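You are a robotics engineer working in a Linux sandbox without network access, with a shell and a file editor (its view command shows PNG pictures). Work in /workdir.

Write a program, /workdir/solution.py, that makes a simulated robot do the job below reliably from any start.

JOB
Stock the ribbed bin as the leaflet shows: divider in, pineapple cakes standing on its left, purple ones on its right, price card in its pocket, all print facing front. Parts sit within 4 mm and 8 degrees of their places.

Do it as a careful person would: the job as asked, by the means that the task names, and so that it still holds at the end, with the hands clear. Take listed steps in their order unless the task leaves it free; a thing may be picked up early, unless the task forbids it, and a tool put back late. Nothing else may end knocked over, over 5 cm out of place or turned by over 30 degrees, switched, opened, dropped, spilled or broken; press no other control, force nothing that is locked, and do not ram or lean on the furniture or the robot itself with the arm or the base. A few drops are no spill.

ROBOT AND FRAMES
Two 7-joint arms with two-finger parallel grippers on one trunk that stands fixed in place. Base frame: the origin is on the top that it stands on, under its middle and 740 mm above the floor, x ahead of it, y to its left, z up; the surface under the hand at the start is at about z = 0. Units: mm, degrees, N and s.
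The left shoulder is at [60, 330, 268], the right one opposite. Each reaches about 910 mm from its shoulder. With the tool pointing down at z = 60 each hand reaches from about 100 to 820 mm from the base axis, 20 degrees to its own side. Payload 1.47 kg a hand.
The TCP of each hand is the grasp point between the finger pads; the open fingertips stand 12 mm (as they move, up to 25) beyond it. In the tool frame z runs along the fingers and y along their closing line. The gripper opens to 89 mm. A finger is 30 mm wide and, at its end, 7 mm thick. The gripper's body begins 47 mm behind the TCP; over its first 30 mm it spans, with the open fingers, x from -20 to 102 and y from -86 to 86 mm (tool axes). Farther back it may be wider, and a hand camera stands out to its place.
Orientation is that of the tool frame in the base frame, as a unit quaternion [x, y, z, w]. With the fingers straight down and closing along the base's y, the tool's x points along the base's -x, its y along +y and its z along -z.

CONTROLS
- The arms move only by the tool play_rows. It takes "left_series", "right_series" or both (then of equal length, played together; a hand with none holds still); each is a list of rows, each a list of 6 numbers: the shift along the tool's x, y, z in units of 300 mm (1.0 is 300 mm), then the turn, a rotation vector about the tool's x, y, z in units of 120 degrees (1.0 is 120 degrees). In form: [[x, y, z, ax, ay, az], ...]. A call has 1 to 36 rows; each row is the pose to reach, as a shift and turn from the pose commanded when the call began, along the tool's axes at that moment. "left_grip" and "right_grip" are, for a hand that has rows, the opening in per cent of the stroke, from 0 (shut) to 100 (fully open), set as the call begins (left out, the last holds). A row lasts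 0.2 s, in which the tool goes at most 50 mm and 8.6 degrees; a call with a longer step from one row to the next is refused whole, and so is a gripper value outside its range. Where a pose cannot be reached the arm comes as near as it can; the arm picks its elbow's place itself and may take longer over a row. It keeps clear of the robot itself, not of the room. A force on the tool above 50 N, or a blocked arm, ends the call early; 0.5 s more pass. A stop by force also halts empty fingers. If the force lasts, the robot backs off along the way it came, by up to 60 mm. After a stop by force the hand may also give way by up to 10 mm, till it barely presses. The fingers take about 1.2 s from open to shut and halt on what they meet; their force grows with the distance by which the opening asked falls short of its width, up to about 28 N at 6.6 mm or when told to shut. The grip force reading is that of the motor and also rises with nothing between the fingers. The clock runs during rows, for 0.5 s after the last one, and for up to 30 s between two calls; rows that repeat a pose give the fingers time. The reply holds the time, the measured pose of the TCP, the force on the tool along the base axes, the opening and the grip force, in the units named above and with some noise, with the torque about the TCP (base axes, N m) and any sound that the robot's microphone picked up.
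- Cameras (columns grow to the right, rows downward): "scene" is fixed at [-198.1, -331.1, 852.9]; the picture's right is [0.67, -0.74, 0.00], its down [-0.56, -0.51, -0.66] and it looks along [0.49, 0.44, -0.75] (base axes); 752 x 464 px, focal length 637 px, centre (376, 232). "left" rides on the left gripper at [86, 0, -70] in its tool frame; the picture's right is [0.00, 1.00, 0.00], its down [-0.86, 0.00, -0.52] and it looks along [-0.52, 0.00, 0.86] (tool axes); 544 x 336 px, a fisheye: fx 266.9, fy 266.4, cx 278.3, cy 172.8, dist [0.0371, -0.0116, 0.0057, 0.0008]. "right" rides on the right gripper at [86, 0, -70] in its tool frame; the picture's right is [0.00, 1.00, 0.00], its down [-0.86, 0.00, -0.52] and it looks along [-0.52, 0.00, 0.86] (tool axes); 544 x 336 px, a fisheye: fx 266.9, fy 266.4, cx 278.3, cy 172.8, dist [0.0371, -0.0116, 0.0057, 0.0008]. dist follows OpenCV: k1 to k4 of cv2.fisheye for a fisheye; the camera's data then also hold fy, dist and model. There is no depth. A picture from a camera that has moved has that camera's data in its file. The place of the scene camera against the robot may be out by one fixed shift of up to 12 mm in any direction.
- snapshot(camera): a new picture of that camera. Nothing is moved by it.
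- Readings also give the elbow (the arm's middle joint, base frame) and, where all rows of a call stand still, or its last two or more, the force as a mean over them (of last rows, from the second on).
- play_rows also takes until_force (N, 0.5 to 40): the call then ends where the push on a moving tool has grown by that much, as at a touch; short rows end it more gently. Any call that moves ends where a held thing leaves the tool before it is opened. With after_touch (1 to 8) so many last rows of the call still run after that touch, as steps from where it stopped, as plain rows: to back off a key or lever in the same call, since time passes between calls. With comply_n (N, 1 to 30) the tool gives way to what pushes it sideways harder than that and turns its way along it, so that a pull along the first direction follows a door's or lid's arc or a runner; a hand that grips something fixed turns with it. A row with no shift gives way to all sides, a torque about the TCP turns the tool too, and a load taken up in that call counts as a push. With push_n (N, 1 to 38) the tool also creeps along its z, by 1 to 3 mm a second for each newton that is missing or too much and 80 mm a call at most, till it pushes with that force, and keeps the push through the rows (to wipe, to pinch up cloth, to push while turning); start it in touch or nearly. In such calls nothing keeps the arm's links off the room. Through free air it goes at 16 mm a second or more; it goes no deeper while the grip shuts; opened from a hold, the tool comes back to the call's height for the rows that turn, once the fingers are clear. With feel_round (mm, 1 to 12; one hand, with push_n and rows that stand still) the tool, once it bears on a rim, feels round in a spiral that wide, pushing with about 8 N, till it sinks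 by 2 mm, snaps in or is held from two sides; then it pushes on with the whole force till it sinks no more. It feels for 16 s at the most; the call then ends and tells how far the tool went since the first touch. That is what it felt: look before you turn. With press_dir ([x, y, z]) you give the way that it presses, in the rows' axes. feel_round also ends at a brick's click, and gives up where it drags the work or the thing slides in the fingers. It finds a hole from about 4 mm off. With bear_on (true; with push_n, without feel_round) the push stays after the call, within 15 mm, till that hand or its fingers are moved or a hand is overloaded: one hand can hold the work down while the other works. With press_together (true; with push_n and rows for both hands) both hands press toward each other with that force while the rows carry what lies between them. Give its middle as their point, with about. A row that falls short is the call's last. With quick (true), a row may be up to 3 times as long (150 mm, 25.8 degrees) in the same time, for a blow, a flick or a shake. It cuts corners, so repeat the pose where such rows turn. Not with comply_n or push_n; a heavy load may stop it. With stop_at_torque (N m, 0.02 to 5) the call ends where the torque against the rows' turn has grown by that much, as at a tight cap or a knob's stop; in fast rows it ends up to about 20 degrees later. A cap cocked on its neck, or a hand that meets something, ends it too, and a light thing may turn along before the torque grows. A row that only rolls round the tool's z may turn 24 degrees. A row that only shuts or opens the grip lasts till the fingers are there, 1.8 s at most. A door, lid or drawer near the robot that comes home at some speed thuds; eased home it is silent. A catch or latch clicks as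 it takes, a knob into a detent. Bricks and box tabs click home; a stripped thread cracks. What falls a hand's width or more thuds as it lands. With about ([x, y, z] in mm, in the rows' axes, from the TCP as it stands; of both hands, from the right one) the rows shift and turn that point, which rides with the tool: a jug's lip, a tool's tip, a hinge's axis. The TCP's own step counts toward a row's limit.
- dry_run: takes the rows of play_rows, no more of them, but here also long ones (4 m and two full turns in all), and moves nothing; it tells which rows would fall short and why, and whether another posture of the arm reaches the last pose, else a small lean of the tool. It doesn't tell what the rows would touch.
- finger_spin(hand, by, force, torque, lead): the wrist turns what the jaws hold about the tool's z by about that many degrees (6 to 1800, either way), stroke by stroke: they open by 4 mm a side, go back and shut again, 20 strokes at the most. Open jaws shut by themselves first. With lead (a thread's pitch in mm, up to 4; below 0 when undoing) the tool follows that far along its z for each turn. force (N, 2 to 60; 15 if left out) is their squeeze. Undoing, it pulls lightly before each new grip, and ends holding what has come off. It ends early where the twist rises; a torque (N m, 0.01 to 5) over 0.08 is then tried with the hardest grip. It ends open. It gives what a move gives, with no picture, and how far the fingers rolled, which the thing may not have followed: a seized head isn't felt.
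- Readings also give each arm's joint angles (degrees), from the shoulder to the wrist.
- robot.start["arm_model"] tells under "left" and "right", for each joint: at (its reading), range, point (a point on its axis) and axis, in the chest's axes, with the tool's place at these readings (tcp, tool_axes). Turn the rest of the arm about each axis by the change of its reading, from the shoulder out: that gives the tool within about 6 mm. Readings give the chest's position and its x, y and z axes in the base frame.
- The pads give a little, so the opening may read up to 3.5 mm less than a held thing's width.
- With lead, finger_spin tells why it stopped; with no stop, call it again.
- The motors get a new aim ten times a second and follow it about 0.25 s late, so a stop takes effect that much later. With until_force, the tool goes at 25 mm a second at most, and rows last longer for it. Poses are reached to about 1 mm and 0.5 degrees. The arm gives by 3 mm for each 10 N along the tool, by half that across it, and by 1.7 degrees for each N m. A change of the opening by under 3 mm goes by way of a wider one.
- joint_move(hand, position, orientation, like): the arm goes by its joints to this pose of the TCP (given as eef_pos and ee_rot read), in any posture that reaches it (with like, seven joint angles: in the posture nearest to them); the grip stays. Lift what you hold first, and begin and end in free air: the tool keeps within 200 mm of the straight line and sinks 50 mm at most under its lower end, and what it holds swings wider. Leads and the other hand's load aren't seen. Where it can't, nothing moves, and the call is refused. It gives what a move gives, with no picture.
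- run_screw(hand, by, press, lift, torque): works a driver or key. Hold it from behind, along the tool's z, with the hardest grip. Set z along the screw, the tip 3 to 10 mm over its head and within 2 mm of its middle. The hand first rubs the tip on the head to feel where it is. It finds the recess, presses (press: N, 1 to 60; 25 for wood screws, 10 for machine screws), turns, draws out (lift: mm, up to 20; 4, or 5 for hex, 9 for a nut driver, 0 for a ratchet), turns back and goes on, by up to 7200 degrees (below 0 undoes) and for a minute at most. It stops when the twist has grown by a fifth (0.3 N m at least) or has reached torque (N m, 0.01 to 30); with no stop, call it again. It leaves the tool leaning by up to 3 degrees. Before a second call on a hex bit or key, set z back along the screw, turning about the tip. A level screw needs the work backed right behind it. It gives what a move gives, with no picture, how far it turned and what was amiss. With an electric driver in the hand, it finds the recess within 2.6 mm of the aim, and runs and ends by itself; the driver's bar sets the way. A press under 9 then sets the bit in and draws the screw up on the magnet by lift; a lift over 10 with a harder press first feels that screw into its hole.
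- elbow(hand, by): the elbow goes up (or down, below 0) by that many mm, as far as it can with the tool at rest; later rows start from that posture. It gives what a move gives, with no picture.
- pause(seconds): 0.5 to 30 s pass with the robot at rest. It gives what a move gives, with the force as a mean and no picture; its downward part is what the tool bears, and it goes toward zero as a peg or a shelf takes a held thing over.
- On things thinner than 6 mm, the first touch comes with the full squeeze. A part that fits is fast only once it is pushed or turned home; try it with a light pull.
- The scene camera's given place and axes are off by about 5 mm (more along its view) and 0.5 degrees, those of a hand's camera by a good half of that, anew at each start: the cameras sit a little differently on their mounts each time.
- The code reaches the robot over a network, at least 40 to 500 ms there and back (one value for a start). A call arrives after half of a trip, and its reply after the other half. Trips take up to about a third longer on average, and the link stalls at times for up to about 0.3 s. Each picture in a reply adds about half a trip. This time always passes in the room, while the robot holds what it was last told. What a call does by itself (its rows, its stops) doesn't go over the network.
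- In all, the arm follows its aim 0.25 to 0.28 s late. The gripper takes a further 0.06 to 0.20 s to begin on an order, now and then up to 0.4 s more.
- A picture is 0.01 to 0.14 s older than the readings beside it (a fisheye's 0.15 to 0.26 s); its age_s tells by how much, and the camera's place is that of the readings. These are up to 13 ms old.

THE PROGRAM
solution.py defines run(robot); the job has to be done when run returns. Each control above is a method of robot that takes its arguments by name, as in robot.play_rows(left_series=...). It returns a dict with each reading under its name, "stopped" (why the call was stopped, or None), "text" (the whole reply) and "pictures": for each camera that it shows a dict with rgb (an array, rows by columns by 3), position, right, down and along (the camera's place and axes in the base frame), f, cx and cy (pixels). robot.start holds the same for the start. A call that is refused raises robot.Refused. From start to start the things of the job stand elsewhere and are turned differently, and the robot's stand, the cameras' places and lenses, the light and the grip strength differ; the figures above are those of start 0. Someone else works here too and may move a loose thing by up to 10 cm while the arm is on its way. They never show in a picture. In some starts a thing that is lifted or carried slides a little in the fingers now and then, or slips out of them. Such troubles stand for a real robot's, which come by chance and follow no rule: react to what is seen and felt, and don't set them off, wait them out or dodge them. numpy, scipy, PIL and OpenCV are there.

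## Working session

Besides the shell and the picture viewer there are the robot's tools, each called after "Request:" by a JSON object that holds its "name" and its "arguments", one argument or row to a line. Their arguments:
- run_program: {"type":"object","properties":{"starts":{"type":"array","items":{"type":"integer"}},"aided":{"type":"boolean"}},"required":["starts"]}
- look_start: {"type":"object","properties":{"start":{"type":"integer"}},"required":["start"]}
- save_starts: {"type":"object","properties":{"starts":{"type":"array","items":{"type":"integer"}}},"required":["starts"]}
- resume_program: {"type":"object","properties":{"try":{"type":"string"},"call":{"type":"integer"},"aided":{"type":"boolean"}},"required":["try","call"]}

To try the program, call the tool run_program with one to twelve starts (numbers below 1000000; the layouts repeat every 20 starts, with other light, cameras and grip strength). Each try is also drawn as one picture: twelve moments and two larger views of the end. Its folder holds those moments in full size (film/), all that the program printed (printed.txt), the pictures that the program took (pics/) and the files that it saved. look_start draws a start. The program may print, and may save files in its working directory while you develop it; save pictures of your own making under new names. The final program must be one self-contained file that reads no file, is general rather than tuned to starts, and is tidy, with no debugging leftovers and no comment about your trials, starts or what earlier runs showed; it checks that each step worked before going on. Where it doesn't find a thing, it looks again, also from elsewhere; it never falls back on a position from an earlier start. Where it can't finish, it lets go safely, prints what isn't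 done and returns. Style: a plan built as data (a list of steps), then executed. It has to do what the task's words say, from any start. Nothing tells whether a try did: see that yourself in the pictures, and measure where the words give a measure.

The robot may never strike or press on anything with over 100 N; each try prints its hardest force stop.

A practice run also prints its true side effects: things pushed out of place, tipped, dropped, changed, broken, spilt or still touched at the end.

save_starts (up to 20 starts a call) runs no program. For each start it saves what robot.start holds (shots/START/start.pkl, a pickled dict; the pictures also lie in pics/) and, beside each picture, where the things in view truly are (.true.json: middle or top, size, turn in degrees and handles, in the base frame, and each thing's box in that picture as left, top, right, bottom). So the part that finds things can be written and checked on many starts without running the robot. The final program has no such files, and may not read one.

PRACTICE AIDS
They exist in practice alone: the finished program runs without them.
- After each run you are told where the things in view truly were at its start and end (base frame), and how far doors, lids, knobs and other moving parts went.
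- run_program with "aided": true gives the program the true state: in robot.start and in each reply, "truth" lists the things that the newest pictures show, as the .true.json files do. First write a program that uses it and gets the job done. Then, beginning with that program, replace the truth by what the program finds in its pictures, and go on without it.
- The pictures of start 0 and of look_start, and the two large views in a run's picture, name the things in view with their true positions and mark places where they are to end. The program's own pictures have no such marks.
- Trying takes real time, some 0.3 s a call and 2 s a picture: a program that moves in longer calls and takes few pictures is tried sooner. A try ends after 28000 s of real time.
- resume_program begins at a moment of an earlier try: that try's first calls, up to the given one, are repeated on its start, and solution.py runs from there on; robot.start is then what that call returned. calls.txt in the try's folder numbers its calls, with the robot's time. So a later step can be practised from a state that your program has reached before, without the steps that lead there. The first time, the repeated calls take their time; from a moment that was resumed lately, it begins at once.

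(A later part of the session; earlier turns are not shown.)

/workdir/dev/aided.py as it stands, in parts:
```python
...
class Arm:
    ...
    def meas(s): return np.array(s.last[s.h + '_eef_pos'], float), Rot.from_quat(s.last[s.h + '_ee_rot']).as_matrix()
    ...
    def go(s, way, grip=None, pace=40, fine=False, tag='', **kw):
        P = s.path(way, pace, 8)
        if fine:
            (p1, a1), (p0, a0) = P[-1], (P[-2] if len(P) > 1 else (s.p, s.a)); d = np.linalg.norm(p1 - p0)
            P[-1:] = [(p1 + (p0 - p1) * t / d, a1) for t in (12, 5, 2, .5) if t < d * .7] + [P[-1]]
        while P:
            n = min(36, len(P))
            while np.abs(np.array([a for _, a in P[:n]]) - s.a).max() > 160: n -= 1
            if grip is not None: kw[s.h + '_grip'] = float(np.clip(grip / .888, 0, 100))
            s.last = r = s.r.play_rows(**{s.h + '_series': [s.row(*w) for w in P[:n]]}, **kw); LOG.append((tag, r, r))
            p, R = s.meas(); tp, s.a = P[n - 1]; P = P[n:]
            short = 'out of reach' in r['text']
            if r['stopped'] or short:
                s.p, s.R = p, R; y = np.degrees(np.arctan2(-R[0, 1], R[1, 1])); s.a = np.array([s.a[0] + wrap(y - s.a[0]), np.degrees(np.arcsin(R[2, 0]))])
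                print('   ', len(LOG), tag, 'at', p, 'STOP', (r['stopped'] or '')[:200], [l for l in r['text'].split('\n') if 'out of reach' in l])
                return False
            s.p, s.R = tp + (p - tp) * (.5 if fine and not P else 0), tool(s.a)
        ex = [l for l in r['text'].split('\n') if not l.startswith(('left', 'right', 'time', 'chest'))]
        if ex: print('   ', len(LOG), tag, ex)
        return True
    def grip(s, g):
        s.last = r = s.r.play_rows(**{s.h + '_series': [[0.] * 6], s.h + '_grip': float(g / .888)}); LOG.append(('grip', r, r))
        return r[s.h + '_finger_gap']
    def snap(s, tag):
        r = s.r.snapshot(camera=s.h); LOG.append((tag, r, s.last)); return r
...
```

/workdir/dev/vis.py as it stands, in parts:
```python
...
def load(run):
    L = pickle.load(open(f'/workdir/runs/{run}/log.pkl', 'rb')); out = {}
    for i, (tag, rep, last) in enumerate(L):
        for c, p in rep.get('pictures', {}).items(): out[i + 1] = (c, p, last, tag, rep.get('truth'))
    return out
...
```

```bash
cd /workdir; cat runs/009_start0/printed.txt | cut -c1-330; ls runs/009_start0 runs/009_start0/film
```

```text
10 packs
divider left None (-4, 0, 47) (-90, 0, 0) [-180.    0.] [-189.    0.] t 58.5
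    inhand (array([-0.1,  0.1,  0.4]), 0, 3.0) (array([0.9, 0.1, 0.3]), 0, 3.0) bin (array([268.3953509 , 109.67030705,   0.        ]), -9.0)
    35 insert at [266.1 110.2  87.5] STOP stopped in row 14 (left hand): the force on the tool changed by as much as was asked; the commanded pose now lies on the row's line, as far along as the tool got []
    before (array([ 0.5, -0.2,  1.2]), 0, 3.0) dz 0.5 off [ 0.6 -0.2  1. ] -99.0 0 bin [269.4 109.7   0. ] -9.0
pineapple left [373. 325.  45.] (-44, 54, 40) (-90, 0, 0) [-270.    0.] [-279.    0.] t 89.0
    47 carry at [253.3 194.1 200.2] STOP stopped in row 9 (left hand): the held thing left the tool; the commanded pose is now the measured one []
    inhand (array([-0.3,  0.6, -0.4]), 89, 30.3) (array([ -28.3,  -14.8, -100.2]), 170, 0.1) bin (array([269.3953509 , 109.67030705,   0.        ]), -9.0)
    LOST [('pineap', [241.0, 325.0, 45.0], -90.0, 90), ('pineap', [285.0, 325.0, 45.0], 90.0, 90), ('pineap', [264.0, 164.0, 56.0], -102.0, 170), ('pineap', [241.0, -145.0, 45.0], -90.0, 90), ('pineap', [329.0, -145.0, 45.0], -90.0, 90)]
   no (-90, 0, 0) left hand would fall short: row 4, 5, 6, 7 (row 4: joint 2, 7 at its end (1 is at the shoulder); short by 2.0 mm and 16.0 degrees; another posture of 
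pineapple left [285. 325.  45.] (0, 54, 40) (90, 0, 0) [-270.    0.] [-99.   0.] t 107.8
    inhand (array([-0.4,  0. , -0.3]), 90, 30.0) (array([-0.8, -0.2,  0.4]), 90, 30.0) bin (array([269.3953509 , 109.67030705,   0.        ]), -9.0)
    63 insert at [277.6 161.3 150.4] STOP stopped in row 11 (left hand): the force on the tool changed by as much as was asked; the commanded pose now lies on the row's line, as far along as the tool got []
    before (array([-0.2, -0.5,  0.2]), 90, 30.0) dz 66.4 off [-13.8  -1.2  16. ] -101.0 170 bin [269.4 109.7   0. ] -9.0
pineapple left [241. 325.  45.] (-88, 54, 40) (-90, 0, 0) [-270.    0.] [-279.    0.] t 137.9
    inhand (array([-0.3, -0.4,  0.7]), 92, 30.0) (array([ 0.3, -0.1,  0.5]), 92, 30.0) bin (array([269.3953509 , 109.67030705,   0.        ]), -9.0)
    79 insert at [190.1 176.5  84. ] STOP stopped in row 23 (left hand): the force on the tool changed by as much as was asked; the commanded pose now lies on the row's line, as far along as the tool got []
    before (array([-0.2, -0.5,  0.9]), 92, 30.0) dz 0.0 off [-1.   0.1  1. ] -99.0 90 bin [269.4 109.7   0. ] -9.0
pineapple right [ 329. -145.   45.] (44, 54, 40) (90, 0, 0) [-90.   0.] [-99.   0.] t 177.3
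    inhand (array([-0.6, -0.1, -1. ]), 91, 30.2) (array([-0.8,  0.3, -1. ]), 91, 30.2) bin (array([269.3953509 , 109.67030705,   0.        ]), -9.0)
    95 insert at [319.6 156.  143.9] STOP stopped in row 12 (right hand): the force on the tool changed by as much as was asked; the commanded pose now lies on the row's line, as far along as the tool got []
    before (array([-0.8,  0.3, -0.7]), 91, 30.2) dz 59.9 off [-13.6   0.8  30. ] -99.0 104 bin [269.4 109.7   0. ] -9.0
pineapple right [ 241. -145.   45.] (88, 54, 40) (90, 0, 0) [-90.   0.] [-99.   0.] t 205.6
    107 carry at [ 240.4 -144.9  139.5] STOP stopped in row 1 (right hand): the held thing left the tool; the commanded pose is now the measured one []
    inhand (array([ 0.6,  0.4, -0.7]), 90, 30.2) (array([  0.1,  -0.4, -50.5]), 96, 0.2) bin (array([269.3953509 , 109.67030705,   0.        ]), -9.0)
    LOST [('pineap', [190.0, 177.0, 41.0], -99.0, 90), ('pineap', [363.0, 150.0, 64.0], -99.0, 20), ('pineap', [263.0, 164.0, 56.0], -99.0, 146), ('pineap', [240.0, -145.0, 45.0], -90.0, 96), ('pineap', [308.0, 159.0, 70.0], -99.0, 104)]
purple right [ 373. -145.   45.] (0, -54, 40) (90, 0, 0) [-90.   0.] [-99.   0.] t 222.7
    inhand (array([0.2, 0.5, 0.2]), 90, 30.1) (array([0.5, 0.1, 0.5]), 90, 30.1) bin (array([269.3953509 , 109.67030705,   0.        ]), -9.0)
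    122 insert at [260.8  56.9  84.3] STOP stopped in row 23 (right hand): the force on the tool changed by as much as was asked; the commanded pose now lies on the row's line, as far along as the tool got []
    before (array([0.7, 0.1, 0.9]), 90, 30.1) dz 0.3 off [-1.   0.5  1. ] -99.0 89 bin [269.4 109.7   0. ] -9.0
purple right [ 285. -145.   45.] (44, -54, 40) (90, 0, 0) [-90.   0.] [-99.   0.] t 251.8
    inhand (array([-0.3, -0.7, -0.8]), 89, 30.1) (array([ 0.1,  0.1, -0.3]), 89, 30.1) bin (array([269.3953509 , 109.67030705,   0.        ]), -9.0)
    137 insert at [304.3  47.7  85.3] STOP stopped in row 23 (right hand): the force on the tool changed by as much as was asked; the commanded pose now lies on the row's line, as far along as the tool got []
    before (array([-0.5, -0.1, -0.5]), 89, 30.1) dz 1.3 off [-0.3 -0.5  1. ] -99.0 90 bin [268.4 109.7   0. ] -9.0
purple right [ 197. -145.   45.] (88, -54, 40) (90, 0, 0) [-270.    0.] [-99.   0.] t 281.1
    inhand (array([-0.5, -0.2,  0.6]), 89, 29.8) (array([ 0.1, -1.2,  0.4]), 88, 29.8) bin (array([268.3953509 , 109.67030705,   0.        ]), -9.0)
    154 insert at [347.1  42.4 103.9] STOP stopped in row 20 (right hand): the force on the tool changed by as much as was asked; the commanded pose now lies on the row's line, as far along as the tool got []
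    before (array([-0.3, -1.3,  0.4]), 88, 29.8) dz 19.9 off [-0.9  0.3  1. ] -98.0 94 bin [268.4 109.7   0. ] -9.0
purple left [329. 325.  45.] (-88, -54, 40) (-90, 0, 0) [-270.    0.] [-279.    0.] t 323.8
    inhand (array([-0.3,  1. , -0.6]), 89, 29.7) (array([-0.1,  0.2, -1.2]), 89, 29.7) bin (array([268.3953509 , 109.67030705,   0.        ]), -9.0)
    170 insert at [173.7  70.5  85.3] STOP stopped in row 23 (left hand): the force on the tool changed by as much as was asked; the commanded pose now lies on the row's line, as far along as the tool got []
    before (array([ 0.3, -0.1, -0.2]), 89, 29.7) dz 1.3 off [-0.  -0.1  1. ] -99.0 89 bin [268.4 109.7   0. ] -9.0
   no (-90, 0, 0) left hand would fall short: row 2, 3 (row 2: the arm would meet the robot's body; short by 74.0 mm and 0.0 degrees; another posture of the arm reaches
   no (90, 0, 0) left hand would fall short: row 4, 5, 6, 7 (row 4: the arm would meet the robot's body; short by 24.0 mm and 118.0 degrees; another posture of the arm
   no (-90, 15, 0) left hand would fall short: row 2, 3 (row 2: the arm would meet the robot's body; short by 74.0 mm and 0.0 degrees; another posture of the arm reaches
   no (90, 15, 0) left hand would fall short: row 4, 5, 6, 7 (row 4: the arm would meet the robot's body; short by 22.0 mm and 109.0 degrees; another posture of the arm
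   no (-90, 30, 0) left hand would fall short: row 2, 4 (row 2: the arm would meet the robot's body; short by 70.0 mm and 0.0 degrees; another posture of the arm reaches
   no (90, 30, 0) left hand would fall short: row 4, 5 (row 4: the arm would meet the robot's body; short by 36.0 mm and 175.0 degrees; another posture of the arm reach
SKIP purple [197. 325.  45.]
card right None (-139.3, 0, 65) (90, 0, 22) [-180.    0.] [-99.   0.] t 366.5
    inhand (array([-22.3,  -0.1,   0.3]), 1, 1.5) (array([-22.3,  -0.6,   0.2]), 1, 1.5) bin (array([268.3953509 , 109.67030705,   0.        ]), -9.0)
    187 insert at [122.6  87.8 119.5] STOP stopped in row 5 (right hand): the force on the tool changed by as much as was asked; the commanded pose now lies on the row's line, as far along as the tool got []
    before (array([-22.1,   0. ,   0.1]), 1, 1.5) dz 21.5 off [ -0.5 -14.7  12. ] -99.0 18 bin [268.4 109.7   0. ] -9.0
runs/009_start0:
calls.txt
film
film.png
log.pkl
pics
printed.txt
solution.py

runs/009_start0/film:
00_0s.png
01_26s.png
02_49s.png
03_75s.png
04_100s.png
05_118s.png
06_143s.png
07_185s.png
08_221s.png
09_275s.png
10_324s.png
11_401s.png
```

View /workdir/start0/pics/000_scene.png

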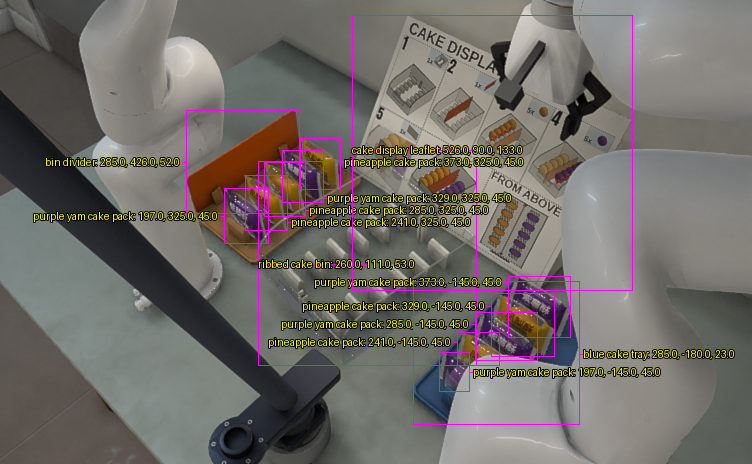

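```bash
cd /workdir; for s in 215 118; do echo == $s; cat runs/009_start$s/printed.txt | sed -e 's/array//g; s/the commanded pose now.*//; s/stopped in row//; s/the force on the tool changed by as much as was asked/F/' | cut -c1-230 | grep -v '^   no'; done
```

```text
== 215
10 packs
divider left None (-4, 0, 47) (-90, 0, 0) [-180.    0.] [-192.    0.] t 51.9
    inhand (([ 0.3, -0.1, -0.2]), 0, 2.9) (([ 0.5,  0.3, -0.4]), 0, 2.9) bin (([287.31425461, 188.23275063,   0.        ]), -12.0)
    35 insert at [284.8 188.6  88.3] STOP  14 (left hand): F; 
    before (([ 0.3, -0.1,  0.2]), 0, 2.9) dz 1.3 off [0.6 0.1 1. ] -102.0 0 bin [287.3 188.2   0. ] -12.0
pineapple left [423. 425.  45.] (0, 54, 40) (90, 0, 0) [-90.   0.] [-102.    0.] t 78.2
    inhand (([ 0. ,  0.2, -0.2]), 90, 29.8) (([ 0.2, -0.4, -0.1]), 90, 29.8) bin (([287.31425461, 188.23275063,   0.        ]), -12.0)
    50 insert at [298.5 241.2  85.1] STOP  23 (left hand): F; 
    before (([-0.1,  0.4, -0.2]), 90, 29.8) dz 1.1 off [-0.7  0.8  1. ] -102.0 89 bin [287.3 188.2   0. ] -12.0
pineapple left [335. 425.  45.] (44, 54, 40) (-90, 0, 0) [-90.   0.] [-282.    0.] t 106.2
    inhand (([-0.2,  0.6,  0.4]), 90, 29.9) (([-0.2,  0.1,  0.2]), 89, 29.9) bin (([287.31425461, 188.23275063,   0.        ]), -12.0)
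    66 insert at [342.2 231.8  84.4] STOP  23 (left hand): F; 
    before (([-1.1,  0.4,  0.5]), 89, 29.9) dz 0.4 off [-0.4 -1.   1. ] -102.0 90 bin [287.3 188.2   0. ] -12.0
pineapple left [291. 425.  45.] (88, 54, 40) (-90, 0, 0) [-270.    0.] [-282.    0.] t 136.2
    78 carry at [290.4 425.7 140.1] STOP  1 (left hand): the held thing left the tool; the commanded pose is now the measured one []
    inhand (([-0.6, -0.1, -0.1]), 91, 30.0) (([ -0.7,  -1.6, -51.1]), 88, 0.0) bin (([287.31425461, 188.23275063,   0.        ]), -12.0)
    LOST [('pineap', [292.0, 425.0, 45.0], -90.0, 88), ('pineap', [341.0, 231.0, 41.0], -102.0, 90), ('pineap', [298.0, 242.0, 41.0], -102.0, 90), ('pineap', [291.0, -45.0, 45.0], -90.0, 90), ('pineap', [379.0, -45.0, 45.0], -90.0
pineapple right [379. -45.  45.] (-44, 54, 40) (90, 0, 0) [-90.   0.] [-102.    0.] t 155.3
    inhand (([ 0. ,  0.6, -0.3]), 91, 30.1) (([ 0.2,  0. , -0.5]), 91, 30.1) bin (([287.31425461, 188.23275063,   0.        ]), -12.0)
    94 insert at [255.5 250.6  85.2] STOP  23 (right hand): F; 
    before (([-0.2, -0.1, -0.3]), 91, 30.1) dz 1.2 off [-1.4 -0.5  1. ] -102.0 92 bin [287.3 188.2   0. ] -12.0
pineapple right [291. -45.  45.] (-88, 54, 40) (90, 0, 0) [-90.   0.] [-102.    0.] t 183.2
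    106 carry at [222.3 205.3 200.8] STOP  10 (right hand): the held thing left the tool; the commanded pose is now the measured one []
    inhand (([-0.5,  0.4, -0.2]), 90, 29.8) (([  55.8,   19.3, -104.8]), 94, 0.0) bin (([287.31425461, 188.23275063,   0.        ]), -12.0)
    LOST [('pineap', [292.0, 425.0, 45.0], -90.0, 88), ('pineap', [341.0, 231.0, 41.0], -102.0, 90), ('pineap', [298.0, 242.0, 41.0], -102.0, 90), ('pineap', [232.0, 147.0, 52.0], -13.0, 94), ('pineap', [254.0, 250.0, 41.0], -102.
purple right [423. -45.  45.] (0, -54, 40) (90, 0, 0) [-90.   0.] [-102.    0.] t 198.9
    inhand (([-0.3,  0.1, -0.4]), 90, 30.0) (([-0.3,  0.3, -0.4]), 90, 30.0) bin (([287.31425461, 188.23275063,   0.        ]), -12.0)
    121 insert at [276.6 134.9  85.3] STOP  23 (right hand): F; 
    before (([0., 0., 0.]), 90, 30.0) dz 1.3 off [ 1.  -0.2  1. ] -102.0 90 bin [287.3 188.2   0. ] -12.0
purple right [335. -45.  45.] (44, -54, 40) (90, 0, 0) [-90.   0.] [-102.    0.] t 225.5
    inhand (([-0.6, -0.6, -0.1]), 89, 30.0) (([-1.2, -0.2,  0. ]), 89, 30.0) bin (([287.31425461, 188.23275063,   0.        ]), -12.0)
    136 insert at [319.1 125.3  85. ] STOP  23 (right hand): F; 
    before (([-0.4, -0.4, -0.2]), 89, 30.0) dz 1.0 off [ 0.9 -0.1  1. ] -102.0 87 bin [287.3 188.2   0. ] -12.0
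purple right [247. -45.  45.] (88, -54, 40) (90, 0, 0) [-270.    0.] [-102.    0.] t 251.1
    149 carry at [247.6 -44.  140.6] STOP  1 (right hand): the held thing left the tool; the commanded pose is now the measured one []
    inhand (([-0.2, -0.7,  0.6]), 89, 30.0) (([ -1. ,   1.6, -51.6]), 87, 0.0) bin (([287.31425461, 188.23275063,   0.        ]), -12.0)
    LOST [('purple', [246.0, 425.0, 45.0], -90.0, 92), ('purple', [380.0, 425.0, 45.0], -90.0, 88), ('purple', [246.0, -45.0, 45.0], 90.0, 87), ('purple', [320.0, 126.0, 41.0], -102.0, 87), ('purple', [275.0, 136.0, 41.0], -102.0,
purple left [379. 425.  45.] (-88, -54, 40) (-90, 0, 0) [-270.    0.] [-282.    0.] t 271.7
    162 carry at [380.6 425.5 139.6] STOP  1 (left hand): the held thing left the tool; the commanded pose is now the measured one []
    inhand (([0.1, 0.1, 0.3]), 89, 29.9) (([  1.5,   2.6, -50.6]), 92, 0.0) bin (([287.31425461, 188.23275063,   0.        ]), -12.0)
    LOST [('purple', [246.0, 425.0, 45.0], -90.0, 92), ('purple', [378.0, 427.0, 45.0], -89.0, 92), ('purple', [246.0, -45.0, 45.0], 90.0, 87), ('purple', [320.0, 126.0, 41.0], -102.0, 87), ('purple', [275.0, 136.0, 41.0], -102.0,
purple left [247. 425.  45.] (-44, -54, 40) (-90, 0, 0) [-270.    0.] [-282.    0.] t 287.1
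    174 carry at [245.8 425.2 139.4] STOP  1 (left hand): the held thing left the tool; the commanded pose is now the measured one []
    inhand (([ 0.2, -0.1,  0.6]), 91, 30.2) (([ -0.2,  -0.2, -50.4]), 94, 0.0) bin (([287.31425461, 188.23275063,   0.        ]), -12.0)
    LOST [('purple', [246.0, 425.0, 45.0], -90.0, 94), ('purple', [378.0, 427.0, 45.0], -89.0, 92), ('purple', [246.0, -45.0, 45.0], 90.0, 87), ('purple', [320.0, 126.0, 41.0], -102.0, 87), ('purple', [275.0, 136.0, 41.0], -102.0,
card right None (-139.3, 0, 65) (90, 30, 22) [-180.   30.] [-102.   30.] t 304.9
    inhand (([-22.5,   0.5,  -0.3]), 0, 1.6) (([-22.7,  -0.3,   0.1]), 0, 1.6) bin (([287.31425461, 188.23275063,   0.        ]), -12.0)
    190 insert at [141.7 173.3 120.2] STOP  4 (right hand): F; 
    before (([-22.4,   0.1,  -0.2]), 0, 1.6) dz 22.2 off [ -0.  -14.5  12. ] -102.0 19 bin [287.3 188.2   0. ] -12.0
== 118
    4  at [330.8 380.2 299.4] STOP  ["left hand out of reach, approached as far as the arm can: row 13 (row 13: the arm would meet the robot's body; short by 0.0 mm and 9.0 degrees)"]
    9  at [328.3 149.2 229.7] STOP  ['left hand out of reach, approached as far as the arm can: row 4 (row 4: joint 2, 7 at its end (1 is at the shoulder); short by 0.0 mm and 10.0 degrees)']
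    11  at [328.4 149.3 229.7] STOP  ['left hand out of reach, approached as far as the arm can: row 1 (row 1: joint 2, 7 at its end (1 is at the shoulder); short by 0.0 mm and 8.0 degrees)']
    13 park at [328.5 150.6 229.7] STOP  ["left hand out of reach, approached as far as the arm can: row 2 (row 2: the arm would meet the robot's body; short by 39.0 mm and 2.0 degrees)"]
    14  at [341.1  23.4 243.2] STOP  ['right hand out of reach, approached as far as the arm can: row 13 (row 13: the arm would meet the other arm; short by 8.0 mm and 0.0 degrees)']
    16  at [341.9  24.1 243.4] STOP  ['right hand out of reach, approached as far as the arm can: row 1 (row 1: the arm would meet the other arm; short by 9.0 mm and 7.0 degrees)']
    18  at [341.9  24.1 243.5] STOP  ['right hand out of reach, approached as far as the arm can: row 1 (row 1: the arm would meet the other arm; short by 6.0 mm and 8.0 degrees)']
10 packs
SKIP divider None
SKIP pineapple [467. 382.  45.]
SKIP pineapple [379. 386.  45.]
SKIP pineapple [335. 387.  45.]
    25 park at [328.9 150.9 229.4] STOP  ["left hand out of reach, approached as far as the arm can: row 2 (row 2: the arm would meet the robot's body; short by 40.0 mm and 2.0 degrees)"]
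pineapple right [429. -95.  45.] (88, 54, 40) (-90, 15, 0) [-270.   15.] [-72.  15.] t 35.6
    35 carry at [306.6  38.1 200. ] STOP  5 (right hand): the force on the tool passed its limit at 62 N (the readings are from after the stop) (hand on the other arm); the commanded pose is now the measured one []
    inhand (([ 1.3,  0.7, -0.6]), 89, 29.7) (([-0.7, -3.6, -0.3]), 94, 29.7) bin (([328.87140957, 145.51484051,   0.        ]), 197.0)
    LOST [('pineap', [335.0, 387.0, 45.0], -92.0, 90), ('pineap', [379.0, 386.0, 45.0], 88.0, 90), ('pineap', [467.0, 382.0, 45.0], -92.0, 90), ('pineap', [341.0, -95.0, 45.0], -90.0, 90), ('pineap', [302.0, 39.0, 152.0], 86.0, 94
    39  at [300.6  48.7 200.5] STOP  6 (right hand): the force on the tool passed its limit at 52 N (the readings are from after the stop) (hand on the other arm); the commanded pose is now the measured one []
    40 insert at [301.6  49.1 199.9] STOP  2 (right hand): F (hand on the other arm); 
    42  ['stops so far: 2, the hardest at 62 N']
    before (([-2.9, -3.1,  0.2]), 93, 29.7) dz 112.2 off [-33.6 -15.7  16. ] -10.0 60 bin [328.9 141.5   0. ] 197.0
    44  ['stops so far: 2, the hardest at 62 N']
pineapple right [341. -95.  45.] (44, 54, 40) (-90, 15, 0) [-270.   15.] [-73.  15.] t 60.7
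    46 hover ['stops so far: 2, the hardest at 62 N']
    48  ['stops so far: 2, the hardest at 62 N']
    49 down ['stops so far: 2, the hardest at 62 N']
    52 lift ['stops so far: 2, the hardest at 62 N']
    54 carry ['stops so far: 2, the hardest at 62 N']
    inhand (([-0.5, -0.3,  0.6]), 91, 30.1) (([-5.5, -3.9,  1.2]), 95, 30.1) bin (([328.87140957, 141.51484051,   0.        ]), 197.0)
    56  ['stops so far: 2, the hardest at 62 N']
    57 insert at [326.6  62.8 202.2] STOP  2 (right hand): F (hand on the other arm); 
    59  ['stops so far: 2, the hardest at 62 N']
    before (([-5.4, -2.2,  1.1]), 94, 30.1) dz 114.5 off [  9.4 -12.3  15. ] 12.0 61 bin [328.9 141.5   0. ] 197.0
    61  ['stops so far: 2, the hardest at 62 N']
SKIP purple [473. -95.  45.]
    62  ['stops so far: 2, the hardest at 62 N']
SKIP purple [385. -95.  45.]
    63  ['stops so far: 2, the hardest at 62 N']
SKIP purple [297. -95.  45.]
    64 park ['stops so far: 2, the hardest at 62 N']
    65  ['stops so far: 2, the hardest at 62 N']
SKIP purple [423. 384.  45.]
    66  ['stops so far: 2, the hardest at 62 N']
SKIP purple [291. 389.  45.]
    67 park at [293.1 163.1 237.5] STOP  ['left hand out of reach, approached as far as the arm can: row 2 (row 2: joint 2, 7 at its end (1 is at the shoulder); short by 40.0 mm and 2.0 degrees)']
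    68  ['stops so far: 2, the hardest at 62 N']
card right None (-139.3, 0, 65) (90, 0, -22) [-180.    0.] [-253.    0.] t 99.1
    69 hover ['stops so far: 2, the hardest at 62 N']
    71  ['stops so far: 2, the hardest at 62 N']
    72 down ['stops so far: 2, the hardest at 62 N']
    75 lift ['stops so far: 2, the hardest at 62 N']
    76 carry ['stops so far: 2, the hardest at 62 N']
    inhand (([21.6,  0.1, -0.8]), 1, 1.7) (([21.3,  0.4, -1. ]), 1, 1.7) bin (([328.87140957, 141.51484051,   0.        ]), 197.0)
    78  ['stops so far: 2, the hardest at 62 N']
    79 insert at [474.8 141.5 120.6] STOP  4 (right hand): F; 
    81  ['stops so far: 2, the hardest at 62 N']
    before (([20.6,  0.4, -0.9]), 1, 1.7) dz 22.6 off [-1. 10. 11.] 107.0 17 bin [328.9 141.5   0. ] 197.0
    83  at [398.3 141.6 207. ] STOP  ['right hand out of reach, approached as far as the arm can: row 6 (row 6: the arm would meet the other arm; short by 12.0 mm and 6.0 degrees)']
    85 park ['stops so far: 2, the hardest at 62 N']
```

```bash
cd /workdir/dev; cat > t7.py <<'E'
import pickle,sys,numpy as np
L=pickle.load(open(f'../runs/{sys.argv[1]}/log.pkl','rb'))
for i,(tag,r,last) in enumerate(L):
    if tag in('grip','lift','carry','down'):
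        for h in('left','right'):
            p=np.array(r[h+'_eef_pos'])
            c=[t for t in r.get('truth',[]) if 'pack' in t['name'] and np.linalg.norm(np.array(t['centre'][:2])-p[:2])<10]
            if c and tag!='down' and (tag!='grip' or r[h+'_gripper_force']>5):
                t=c[0]; print(i+1,tag,h,r['time'],p,r[h+'_finger_gap'],r[h+'_gripper_force'],r[h+'_wrist_force'],np.round(t['centre']-p,1),t['tilt'],(r['stopped'] or '')[8:50])
E
python t7.py 009_start215; echo; python t7.py 009_start0
```

```text
44 grip left 88.1 [422.8 425.   89.2] 29.8 25.7 [0.5, -0.2, 0.5] [  0.2   0.  -44.2] 90 
46 lift left 90.0 [422.2 424.3 138.6] 29.8 26.1 [0.5, 0.6, -1.5] [ -0.2   0.7 -44.6] 90 
47 carry left 93.1 [298.4 241.1 200.1] 29.8 25.9 [0.4, 0.7, -0.2] [ -0.4  -0.1 -44.1] 90 
59 grip left 114.4 [334.4 424.8  88.6] 29.9 26.6 [-0.4, -0.1, 1.0] [  0.6   0.2 -43.6] 90 
61 lift left 116.2 [334.9 425.  138.9] 29.9 26.0 [-0.5, -0.1, -0.6] [  0.1   0.  -43.9] 90 
62 carry left 121.3 [340.  264.2 201.5] 29.9 26.1 [0.2, -0.1, -0.9] [  0.   -0.2 -43.5] 89 
63 carry left 123.4 [341.1 232.2 201.8] 29.9 25.8 [-0.9, 0.6, -1.0] [ -0.1  -0.2 -43.8] 89 
75 grip left 145.3 [289.9 425.6  89.1] 30.0 25.5 [-0.6, -0.5, 0.5] [  0.1  -0.6 -44.1] 91 
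77 lift left 147.1 [290.  425.5 139.6] 2.3 1.5 [0.5, 0.1, 0.5] [  2.   -0.5 -94.6] 88 
78 carry left 148.0 [290.4 425.7 140.1] 0.0 21.4 [-0.2, -0.1, 0.1] [  1.6  -0.7 -95.1] 88 in row 1 (left hand): the held thing left 
88 grip right 165.0 [378.4 -45.   89.3] 30.1 25.9 [0.4, 0.5, 0.0] [  0.6   0.  -44.3] 91 
90 lift right 166.7 [377.6 -45.3 138.9] 30.1 26.3 [0.2, 0.2, 0.5] [  0.4   0.3 -43.9] 91 
91 carry right 170.2 [254.  250.2 200.5] 30.1 26.0 [-0.8, 0.1, -0.4] [  0.   -0.2 -44.5] 91 
103 grip right 192.1 [290.6 -45.5  89.2] 29.8 25.5 [-0.3, 0.1, 0.2] [  0.4   0.5 -44.2] 90 
105 lift right 193.9 [291.3 -45.3 139.2] 29.8 25.3 [0.5, 1.3, -0.6] [ -0.3   0.3 -44.2] 90 
115 grip right 208.0 [422.9 -45.3  89.4] 30.0 25.6 [0.2, 0.4, -0.3] [  0.1   0.3 -44.4] 90 
117 lift right 209.8 [422.4 -45.8 139.5] 30.0 26.0 [-0.3, 0.8, -0.8] [  0.6   0.8 -44.5] 90 
118 carry right 212.9 [276.6 135.8 200.4] 30.0 25.8 [0.3, 1.2, 0.2] [  0.4   0.2 -44.4] 90 
130 grip right 233.7 [336.6 -45.6  89.1] 30.0 25.7 [0.3, -1.0, -0.1] [ -0.6   0.6 -44.1] 89 
132 lift right 235.5 [335.9 -45.4 138.8] 30.0 26.2 [-0.8, -0.3, -0.2] [  0.1   0.4 -43.8] 89 
133 carry right 238.4 [319.  125.8 201. ] 30.0 25.9 [0.0, 0.0, -0.3] [  0.    1.2 -44. ] 89 
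146 grip right 263.2 [246.3 -44.8  88.4] 30.0 26.4 [-1.0, 1.1, 0.0] [  0.7  -0.2 -43.4] 89 
148 lift right 265.0 [246.4 -45.1 139.4] 0.0 12.6 [0.5, 0.2, -0.4] [ -0.4   0.1 -94.4] 87 
149 carry right 265.8 [247.6 -44.  140.6] 0.0 20.3 [-0.5, -0.2, 0.6] [ -1.6  -1.  -95.6] 87 in row 1 (right hand): the held thing left
159 grip left 282.5 [380.1 424.9  88.7] 29.9 25.8 [0.7, -0.2, 0.1] [ -0.1   0.1 -43.7] 89 
161 lift left 284.3 [380.1 425.3 139.4] 0.0 19.4 [0.0, -1.5, -0.8] [ -2.1   1.7 -94.4] 92 
162 carry left 285.2 [380.6 425.5 139.6] 0.0 20.6 [-0.6, -0.6, -0.1] [ -2.6   1.5 -94.6] 92 in row 1 (left hand): the held thing left 
171 grip left 295.2 [245.9 424.8  88.4] 30.2 25.5 [0.4, -0.7, -0.3] [  0.1   0.2 -43.4] 91 
173 lift left 297.0 [245.6 424.9 139.3] 0.0 19.8 [0.5, -0.4, -0.1] [  0.4   0.1 -94.3] 94 
174 carry left 297.9 [245.8 425.2 139.4] 0.0 21.4 [0.3, 0.3, -1.1] [  0.2  -0.2 -94.4] 94 in row 1 (left hand): the held thing left 

44 grip left 99.7 [373.6 325.3  89.4] 30.3 27.6 [0.0, 0.7, -0.1] [ -0.6  -0.3 -44.4] 89 
46 lift left 102.0 [372.9 325.5 140.6] 30.3 27.4 [-0.8, 0.3, -1.6] [  0.1  -0.5 -44.6] 89 
56 grip left 117.7 [285.  325.4  89.3] 30.0 27.8 [0.8, -0.4, -0.2] [  0.   -0.4 -44.3] 90 
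58 lift left 120.0 [284.8 324.3 139.1] 30.0 27.9 [-0.4, -0.5, 0.1] [  0.2  -0.3 -44.1] 90 
59 carry left 125.2 [278.4 177.3 201.6] 30.0 27.9 [0.0, 0.5, -0.4] [ -0.4   0.7 -44.6] 90 
60 carry left 127.1 [278.1 162.2 201.6] 30.0 27.6 [-0.6, -0.1, -0.1] [ -0.1   0.8 -43.6] 90 
73 grip left 152.3 [239.6 325.3  88.3] 30.0 27.6 [-0.2, 0.0, -0.1] [  0.4  -0.3 -43.3] 92 
75 lift left 154.5 [241.4 326.  140. ] 30.0 28.2 [0.1, 0.3, -0.7] [  0.6   0.  -43. ] 92 
76 carry left 157.4 [190.9 176.7 200.5] 30.0 27.8 [-0.7, -0.3, -0.6] [  0.1   0.3 -43.5] 92 
89 grip right 188.3 [ 328.1 -145.6   90. ] 30.2 27.4 [0.7, 0.4, 1.0] [ -0.1   0.6 -45. ] 91 
91 lift right 190.6 [ 328.5 -145.2  138.9] 30.2 27.3 [0.6, 0.4, -1.0] [  0.5   0.2 -44.9] 91 
92 carry right 194.3 [319.6 155.3 201. ] 30.2 27.6 [-0.8, 0.3, -1.0] [  0.4   0.7 -45. ] 91 
104 grip right 216.2 [ 240.6 -144.4   89.7] 30.2 27.6 [1.3, 0.0, 0.0] [  0.4  -0.6 -44.7] 90 
106 lift right 218.5 [ 240.4 -145.1  139.6] 0.8 3.0 [0.2, 0.6, -0.3] [ -0.4   0.1 -94.6] 96 
107 carry right 219.6 [ 240.4 -144.9  139.5] 0.2 23.0 [-0.1, 0.4, 0.2] [ -0.4  -0.1 -94.5] 96 in row 1 (right hand): the held thing left
116 grip right 231.9 [ 372.5 -144.8   88.8] 30.1 27.8 [0.0, -0.1, -0.3] [  0.5  -0.2 -43.8] 90 
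118 lift right 234.3 [ 371.7 -145.9  139.9] 30.1 27.7 [-0.1, 0.2, -2.0] [  0.3  -0.1 -43.9] 90 
119 carry right 237.6 [261.   56.5 200.5] 30.1 27.7 [-0.3, 0.3, -0.7] [  0.   -0.5 -43.5] 90 
131 grip right 261.7 [ 286.7 -145.3   89.8] 30.1 27.7 [0.0, 0.3, -0.1] [ -0.7   0.3 -44.8] 89 
133 lift right 264.0 [ 286.9 -144.8  140.3] 30.1 27.7 [0.5, 0.2, -0.1] [ -0.9   0.8 -44.3] 89 
134 carry right 267.1 [305.9  50.1 201.3] 30.1 27.8 [-0.8, 0.3, -0.7] [  0.1  -0.1 -44.3] 89 
147 grip right 295.9 [ 195.8 -144.5   88.4] 29.8 27.9 [-0.3, -1.5, 0.3] [  0.2  -0.5 -43.4] 89 
149 lift right 298.2 [ 195.9 -144.6  139. ] 29.8 28.2 [-0.6, 0.0, 0.1] [  0.1  -0.4 -43. ] 89 
150 carry right 303.7 [334.4  25.7 200.8] 29.8 27.9 [-0.3, -0.9, 0.5] [ -0.4   0.3 -42.8] 88 
151 carry right 305.7 [348.2  41.9 200.6] 29.8 27.9 [0.5, 0.5, -0.9] [ -1.2   0.1 -43.6] 88 
164 grip left 336.1 [330.  325.3  89.6] 29.7 28.1 [0.9, 0.4, 0.4] [  0.   -0.3 -44.6] 89 
166 lift left 338.4 [330.  325.3 137.3] 29.7 28.2 [0.0, 0.1, -0.8] [  0.   -0.3 -44.3] 89 
167 carry left 342.1 [173.2  70.1 202.2] 29.7 27.8 [-0.1, 0.0, -0.3] [ -0.2  -0.1 -45.2] 89 
```

```bash
cd /workdir/dev; sed -n '1,/^def job/p' aided.py | head -n -1 > head.py; cat > e1.py <<'E'
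def job(robot):
    a = Arm(robot, 'right')
    def packs(): return sorted([t for t in a.last['truth'] if 'pack' in t['name'] and t['centre'][1] < 100], key=lambda t: t['centre'][0])
    def show(): return [(t['centre'], t['tilt']) for t in packs()]
    A = (-90, 0); y = -45
    a.go([((423, y, 300), A)], grip=40); a.go([((423, y, 140), A)], fine=True); a.snap('s'); print(show())
    for z in (104, 101, 98, 95, 92, 89, 86):
        a.go([((423, y, z), A)], pace=10, fine=True); g = a.grip(0); print(z, a.meas()[0], g, a.last['right_gripper_force']); a.grip(38)
    a.go([((423, y, 130), A)], pace=10)
    for op in (37, 34):
        a.go([((335, y, 130), A), ((335, y, 108), A)], fine=True, grip=op)
        for z in (89, 84, 80, 76, 72, 68, 64):
            ok = a.go([((335, y, z), A)], pace=3, until_force=5); print(op, z, a.meas()[0], a.last['right_finger_gap'], a.last['right_wrist_force'], [t['tilt'] for t in packs()], [t['centre'][0] for t in packs()])
            if not ok: break
        a.snap('deep'); a.go([((335, y, 130), A)], pace=10)
    for z in (80, 80, 80, 80, 80, 80, 89, 89, 89, 89):
        c = min(packs(), key=lambda t: abs(t['centre'][0] - 335))['centre']
        a.go([((335, c[1], 108), A)], fine=True, grip=36, pace=15); a.go([((335, c[1], z), A)], pace=5, until_force=5); z0 = a.meas()[0][2]; g = a.grip(0)
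        a.go([((335, c[1], z0 + 25), A)], pace=12); a.go([((335, c[1], z0 + 55), A)], pace=15); a.go([((335, c[1], z0 + 90), A)], pace=15); a.snap('up')
        t = min(packs(), key=lambda t: abs(t['centre'][0] - 335)); print('lift', z, z0, g, a.last['right_finger_gap'], np.round(t['centre'] - a.meas()[0], 1), t['tilt'])
        if a.last['right_finger_gap'] > 20: a.go([((335, c[1], z0 + 45), A)], pace=15, fine=True); a.go([((335, c[1], z0 - 2), A)], pace=5, until_force=3)
        a.grip(36); a.go([((335, c[1], 130), A)], pace=15)
E
cat head.py e1.py > ../solution.py; sed -i "s/(r\['stopped'\] or '')\[:200\]/(r['stopped'] or '')[11:60]/" ../solution.py head.py
```

```text
(no output)
```

Request:
{"name": "run_program", "arguments": {
  "starts": [215],
  "aided": true
}}

```text
start 215: the program ran to its end; ended at 224 s after 149 calls; force stops 0; side effects: none; picture: runs/010_start215/film.png
truly, at the start (base frame, mm): ribbed cake bin middle [279.0, 190.0, 53.0], turned -102.0 degrees; bin divider middle [335.0, 526.0, 52.0], turned -90.0 degrees; sleeved price card middle [335.0, -145.0, 37.0], turned -180.0 degrees; purple yam cake pack middle [247.0, 425.0, 45.0], turned -90.0 degrees; pineapple cake pack middle [291.0, 425.0, 45.0], turned -90.0 degrees; pineapple cake pack middle [335.0, 425.0, 45.0], turned 90.0 degrees; purple yam cake pack middle [379.0, 425.0, 45.0], turned -90.0 degrees; pineapple cake pack middle [423.0, 425.0, 45.0], turned -90.0 degrees; purple yam cake pack middle [247.0, -45.0, 45.0], turned 90.0 degrees; pineapple cake pack middle [291.0, -45.0, 45.0], turned -90.0 degrees; purple yam cake pack middle [335.0, -45.0, 45.0], turned -90.0 degrees; pineapple cake pack middle [379.0, -45.0, 45.0], turned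 -90.0 degrees; purple yam cake pack middle [423.0, -45.0, 45.0], turned -90.0 degrees; brown cake tray middle [335.0, 460.0, 23.0], turned -90.0 degrees; blue cake tray middle [335.0, -80.0, 23.0], turned -90.0 degrees; cake display leaflet middle [576.0, 190.0, 133.0], turned -90.0 degrees
truly, at the end (base frame, mm): ribbed cake bin middle [279.0, 190.0, 53.0], turned -102.0 degrees; bin divider middle [335.0, 526.0, 52.0], turned -90.0 degrees; sleeved price card middle [335.0, -146.0, 37.0], turned -180.0 degrees; purple yam cake pack middle [247.0, 425.0, 45.0], turned -90.0 degrees; pineapple cake pack middle [291.0, 425.0, 45.0], turned -90.0 degrees; pineapple cake pack middle [335.0, 425.0, 45.0], turned 90.0 degrees; purple yam cake pack middle [379.0, 425.0, 45.0], turned -90.0 degrees; pineapple cake pack middle [423.0, 425.0, 45.0], turned -90.0 degrees; purple yam cake pack middle [247.0, -45.0, 45.0], turned 90.0 degrees; pineapple cake pack middle [290.0, -45.0, 45.0], turned -90.0 degrees; purple yam cake pack middle [336.0, -43.0, 45.0], turned -90.0 degrees; pineapple cake pack middle [380.0, -45.0, 45.0], turned -90.0 degrees; purple yam cake pack middle [423.0, -43.0, 45.0], turned -90.0 degrees; blue cake tray middle [335.0, -80.0, 23.0], turned -90.0 degrees; brown cake tray middle [335.0, 460.0, 23.0], turned -90.0 degrees; cake display leaflet middle [576.0, 190.0, 133.0], turned -90.0 degrees
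24.7 -41.8 105.9] 0.0 19.7
92 [425.3 -42.6 103.5] 14.1 25.2
89 [423.2 -44.9  88.8] 30.0 26.3
86 [422.5 -44.7  85.6] 30.2 26.0
37 89 [334.7 -45.3  88.8] 36.8 [0.0, -1.3, 0.6] [90, 92, 90, 90, 90] [247.0, 290.0, 335.0, 380.0, 423.0]
    28  at [334.7 -45.2  88.4] STOP row 2 (right hand): the force on the tool changed []
37 84 [334.7 -45.2  88.4] 36.8 [-0.3, -0.5, 0.6] [90, 93, 90, 90, 90] [247.0, 290.0, 335.0, 380.0, 423.0]
34 89 [334.4 -45.2  88.6] 33.9 [-0.3, 0.3, -0.7] [90, 93, 90, 90, 90] [247.0, 290.0, 335.0, 380.0, 423.0]
34 84 [334.4 -44.9  84.7] 33.9 [-0.7, -0.7, 0.1] [90, 93, 90, 89, 90] [247.0, 290.0, 335.0, 380.0, 423.0]
34 80 [334.9 -44.4  80.2] 33.9 [-0.1, 0.4, 0.2] [90, 93, 90, 88, 90] [247.0, 290.0, 335.0, 380.0, 423.0]
34 76 [334.9 -44.6  75.6] 33.9 [0.0, 0.4, 0.4] [90, 93, 90, 88, 90] [247.0, 290.0, 335.0, 380.0, 423.0]
34 72 [335.  -44.4  72.8] 33.7 [0.0, 0.6, 1.7] [90, 94, 90, 88, 90] [247.0, 290.0, 335.0, 380.0, 423.0]
    37  at [335.  -44.3  70.9] STOP row 2 (right hand): the force on the tool changed []
34 68 [335.  -44.3  70.9] 34.0 [0.1, -0.2, 0.0] [90, 94, 90, 87, 90] [247.0, 290.0, 335.0, 380.0, 423.0]
lift 80 79.7 29.8 29.8 [ -0.5   0.  -35.3] 90
    48  at [334.8 -45.2  79.8] STOP row 10 (right hand): the force on the tool change []
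lift 80 79.8 29.9 29.9 [  0.   -0.2 -35.2] 90
    59  at [335.5 -44.6  79.7] STOP row 10 (right hand): the force on the tool change []
lift 80 79.7 30.2 30.2 [ -0.1   0.3 -34.9] 91
    70  at [334.8 -44.8  79.5] STOP row 10 (right hand): the force on the tool change []
lift 80 79.6 30.0 30.0 [  0.2   0.6 -35. ] 91
    81  at [334.5 -44.6  80.1] STOP row 10 (right hand): the force on the tool change []
lift 80 80.0 29.7 29.7 [  0.1   0.5 -34.9] 90
    92  at [334.8 -44.1  80.1] STOP row 10 (right hand): the force on the tool change []
lift 80 80.4 30.0 30.0 [  0.3   0.6 -35.3] 90
    103  at [334.8 -42.8  80. ] STOP row 10 (right hand): the force on the tool change []
lift 89 88.4 29.8 29.8 [ -0.3  -0.6 -44. ] 90
    114  at [335.7 -41.3  88.7] STOP row 10 (right hand): the force on the tool change []
lift 89 88.3 29.7 29.7 [ -0.4   0.8 -43. ] 90
    125  at [335.3 -43.9  88.2] STOP row 10 (right hand): the force on the tool change []
lift 89 88.7 30.0 30.0 [  0.4  -0.5 -43.3] 90
    136  at [335.5 -43.   88.6] STOP row 10 (right hand): the force on the tool change []
lift 89 88.3 30.2 30.2 [  0.8  -0.7 -43.7] 91
    147  at [335.4 -42.4  88.1] STOP row 10 (right hand): the force on the tool change []
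```

```bash
cd /workdir/dev; head -16 ../runs/010_start215/printed.txt | cut -c1-250; python - <<'E'
from vis import *
D=load('010_start215'); print([(k,v[3]) for k,v in D.items()])
E
```

```text
[([247.0, -45.0, 45.0], 90), ([291.0, -45.0, 45.0], 90), ([335.0, -45.0, 45.0], 90), ([379.0, -45.0, 45.0], 90), ([423.0, -45.0, 45.0], 90)]
104 [423.3 -44.8 106.2] 0.0 19.9
101 [424.6 -44.1 106.1] 0.0 19.5
98 [425.6 -42.3 106.2] 0.0 20.7
95 [424.7 -41.8 105.9] 0.0 19.7
92 [425.3 -42.6 103.5] 14.1 25.2
89 [423.2 -44.9  88.8] 30.0 26.3
86 [422.5 -44.7  85.6] 30.2 26.0
37 89 [334.7 -45.3  88.8] 36.8 [0.0, -1.3, 0.6] [90, 92, 90, 90, 90] [247.0, 290.0, 335.0, 380.0, 423.0]
    28  at [334.7 -45.2  88.4] STOP row 2 (right hand): the force on the tool changed []
37 84 [334.7 -45.2  88.4] 36.8 [-0.3, -0.5, 0.6] [90, 93, 90, 90, 90] [247.0, 290.0, 335.0, 380.0, 423.0]
34 89 [334.4 -45.2  88.6] 33.9 [-0.3, 0.3, -0.7] [90, 93, 90, 90, 90] [247.0, 290.0, 335.0, 380.0, 423.0]
34 84 [334.4 -44.9  84.7] 33.9 [-0.7, -0.7, 0.1] [90, 93, 90, 89, 90] [247.0, 290.0, 335.0, 380.0, 423.0]
34 80 [334.9 -44.4  80.2] 33.9 [-0.1, 0.4, 0.2] [90, 93, 90, 88, 90] [247.0, 290.0, 335.0, 380.0, 423.0]
34 76 [334.9 -44.6  75.6] 33.9 [0.0, 0.4, 0.4] [90, 93, 90, 88, 90] [247.0, 290.0, 335.0, 380.0, 423.0]
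34 72 [335.  -44.4  72.8] 33.7 [0.0, 0.6, 1.7] [90, 94, 90, 88, 90] [247.0, 290.0, 335.0, 380.0, 423.0]
[(3, 's'), (29, 'deep'), (38, 'deep'), (46, 'up'), (57, 'up'), (68, 'up'), (79, 'up'), (90, 'up'), (101, 'up'), (112, 'up'), (123, 'up'), (134, 'up'), (145, 'up')]
```

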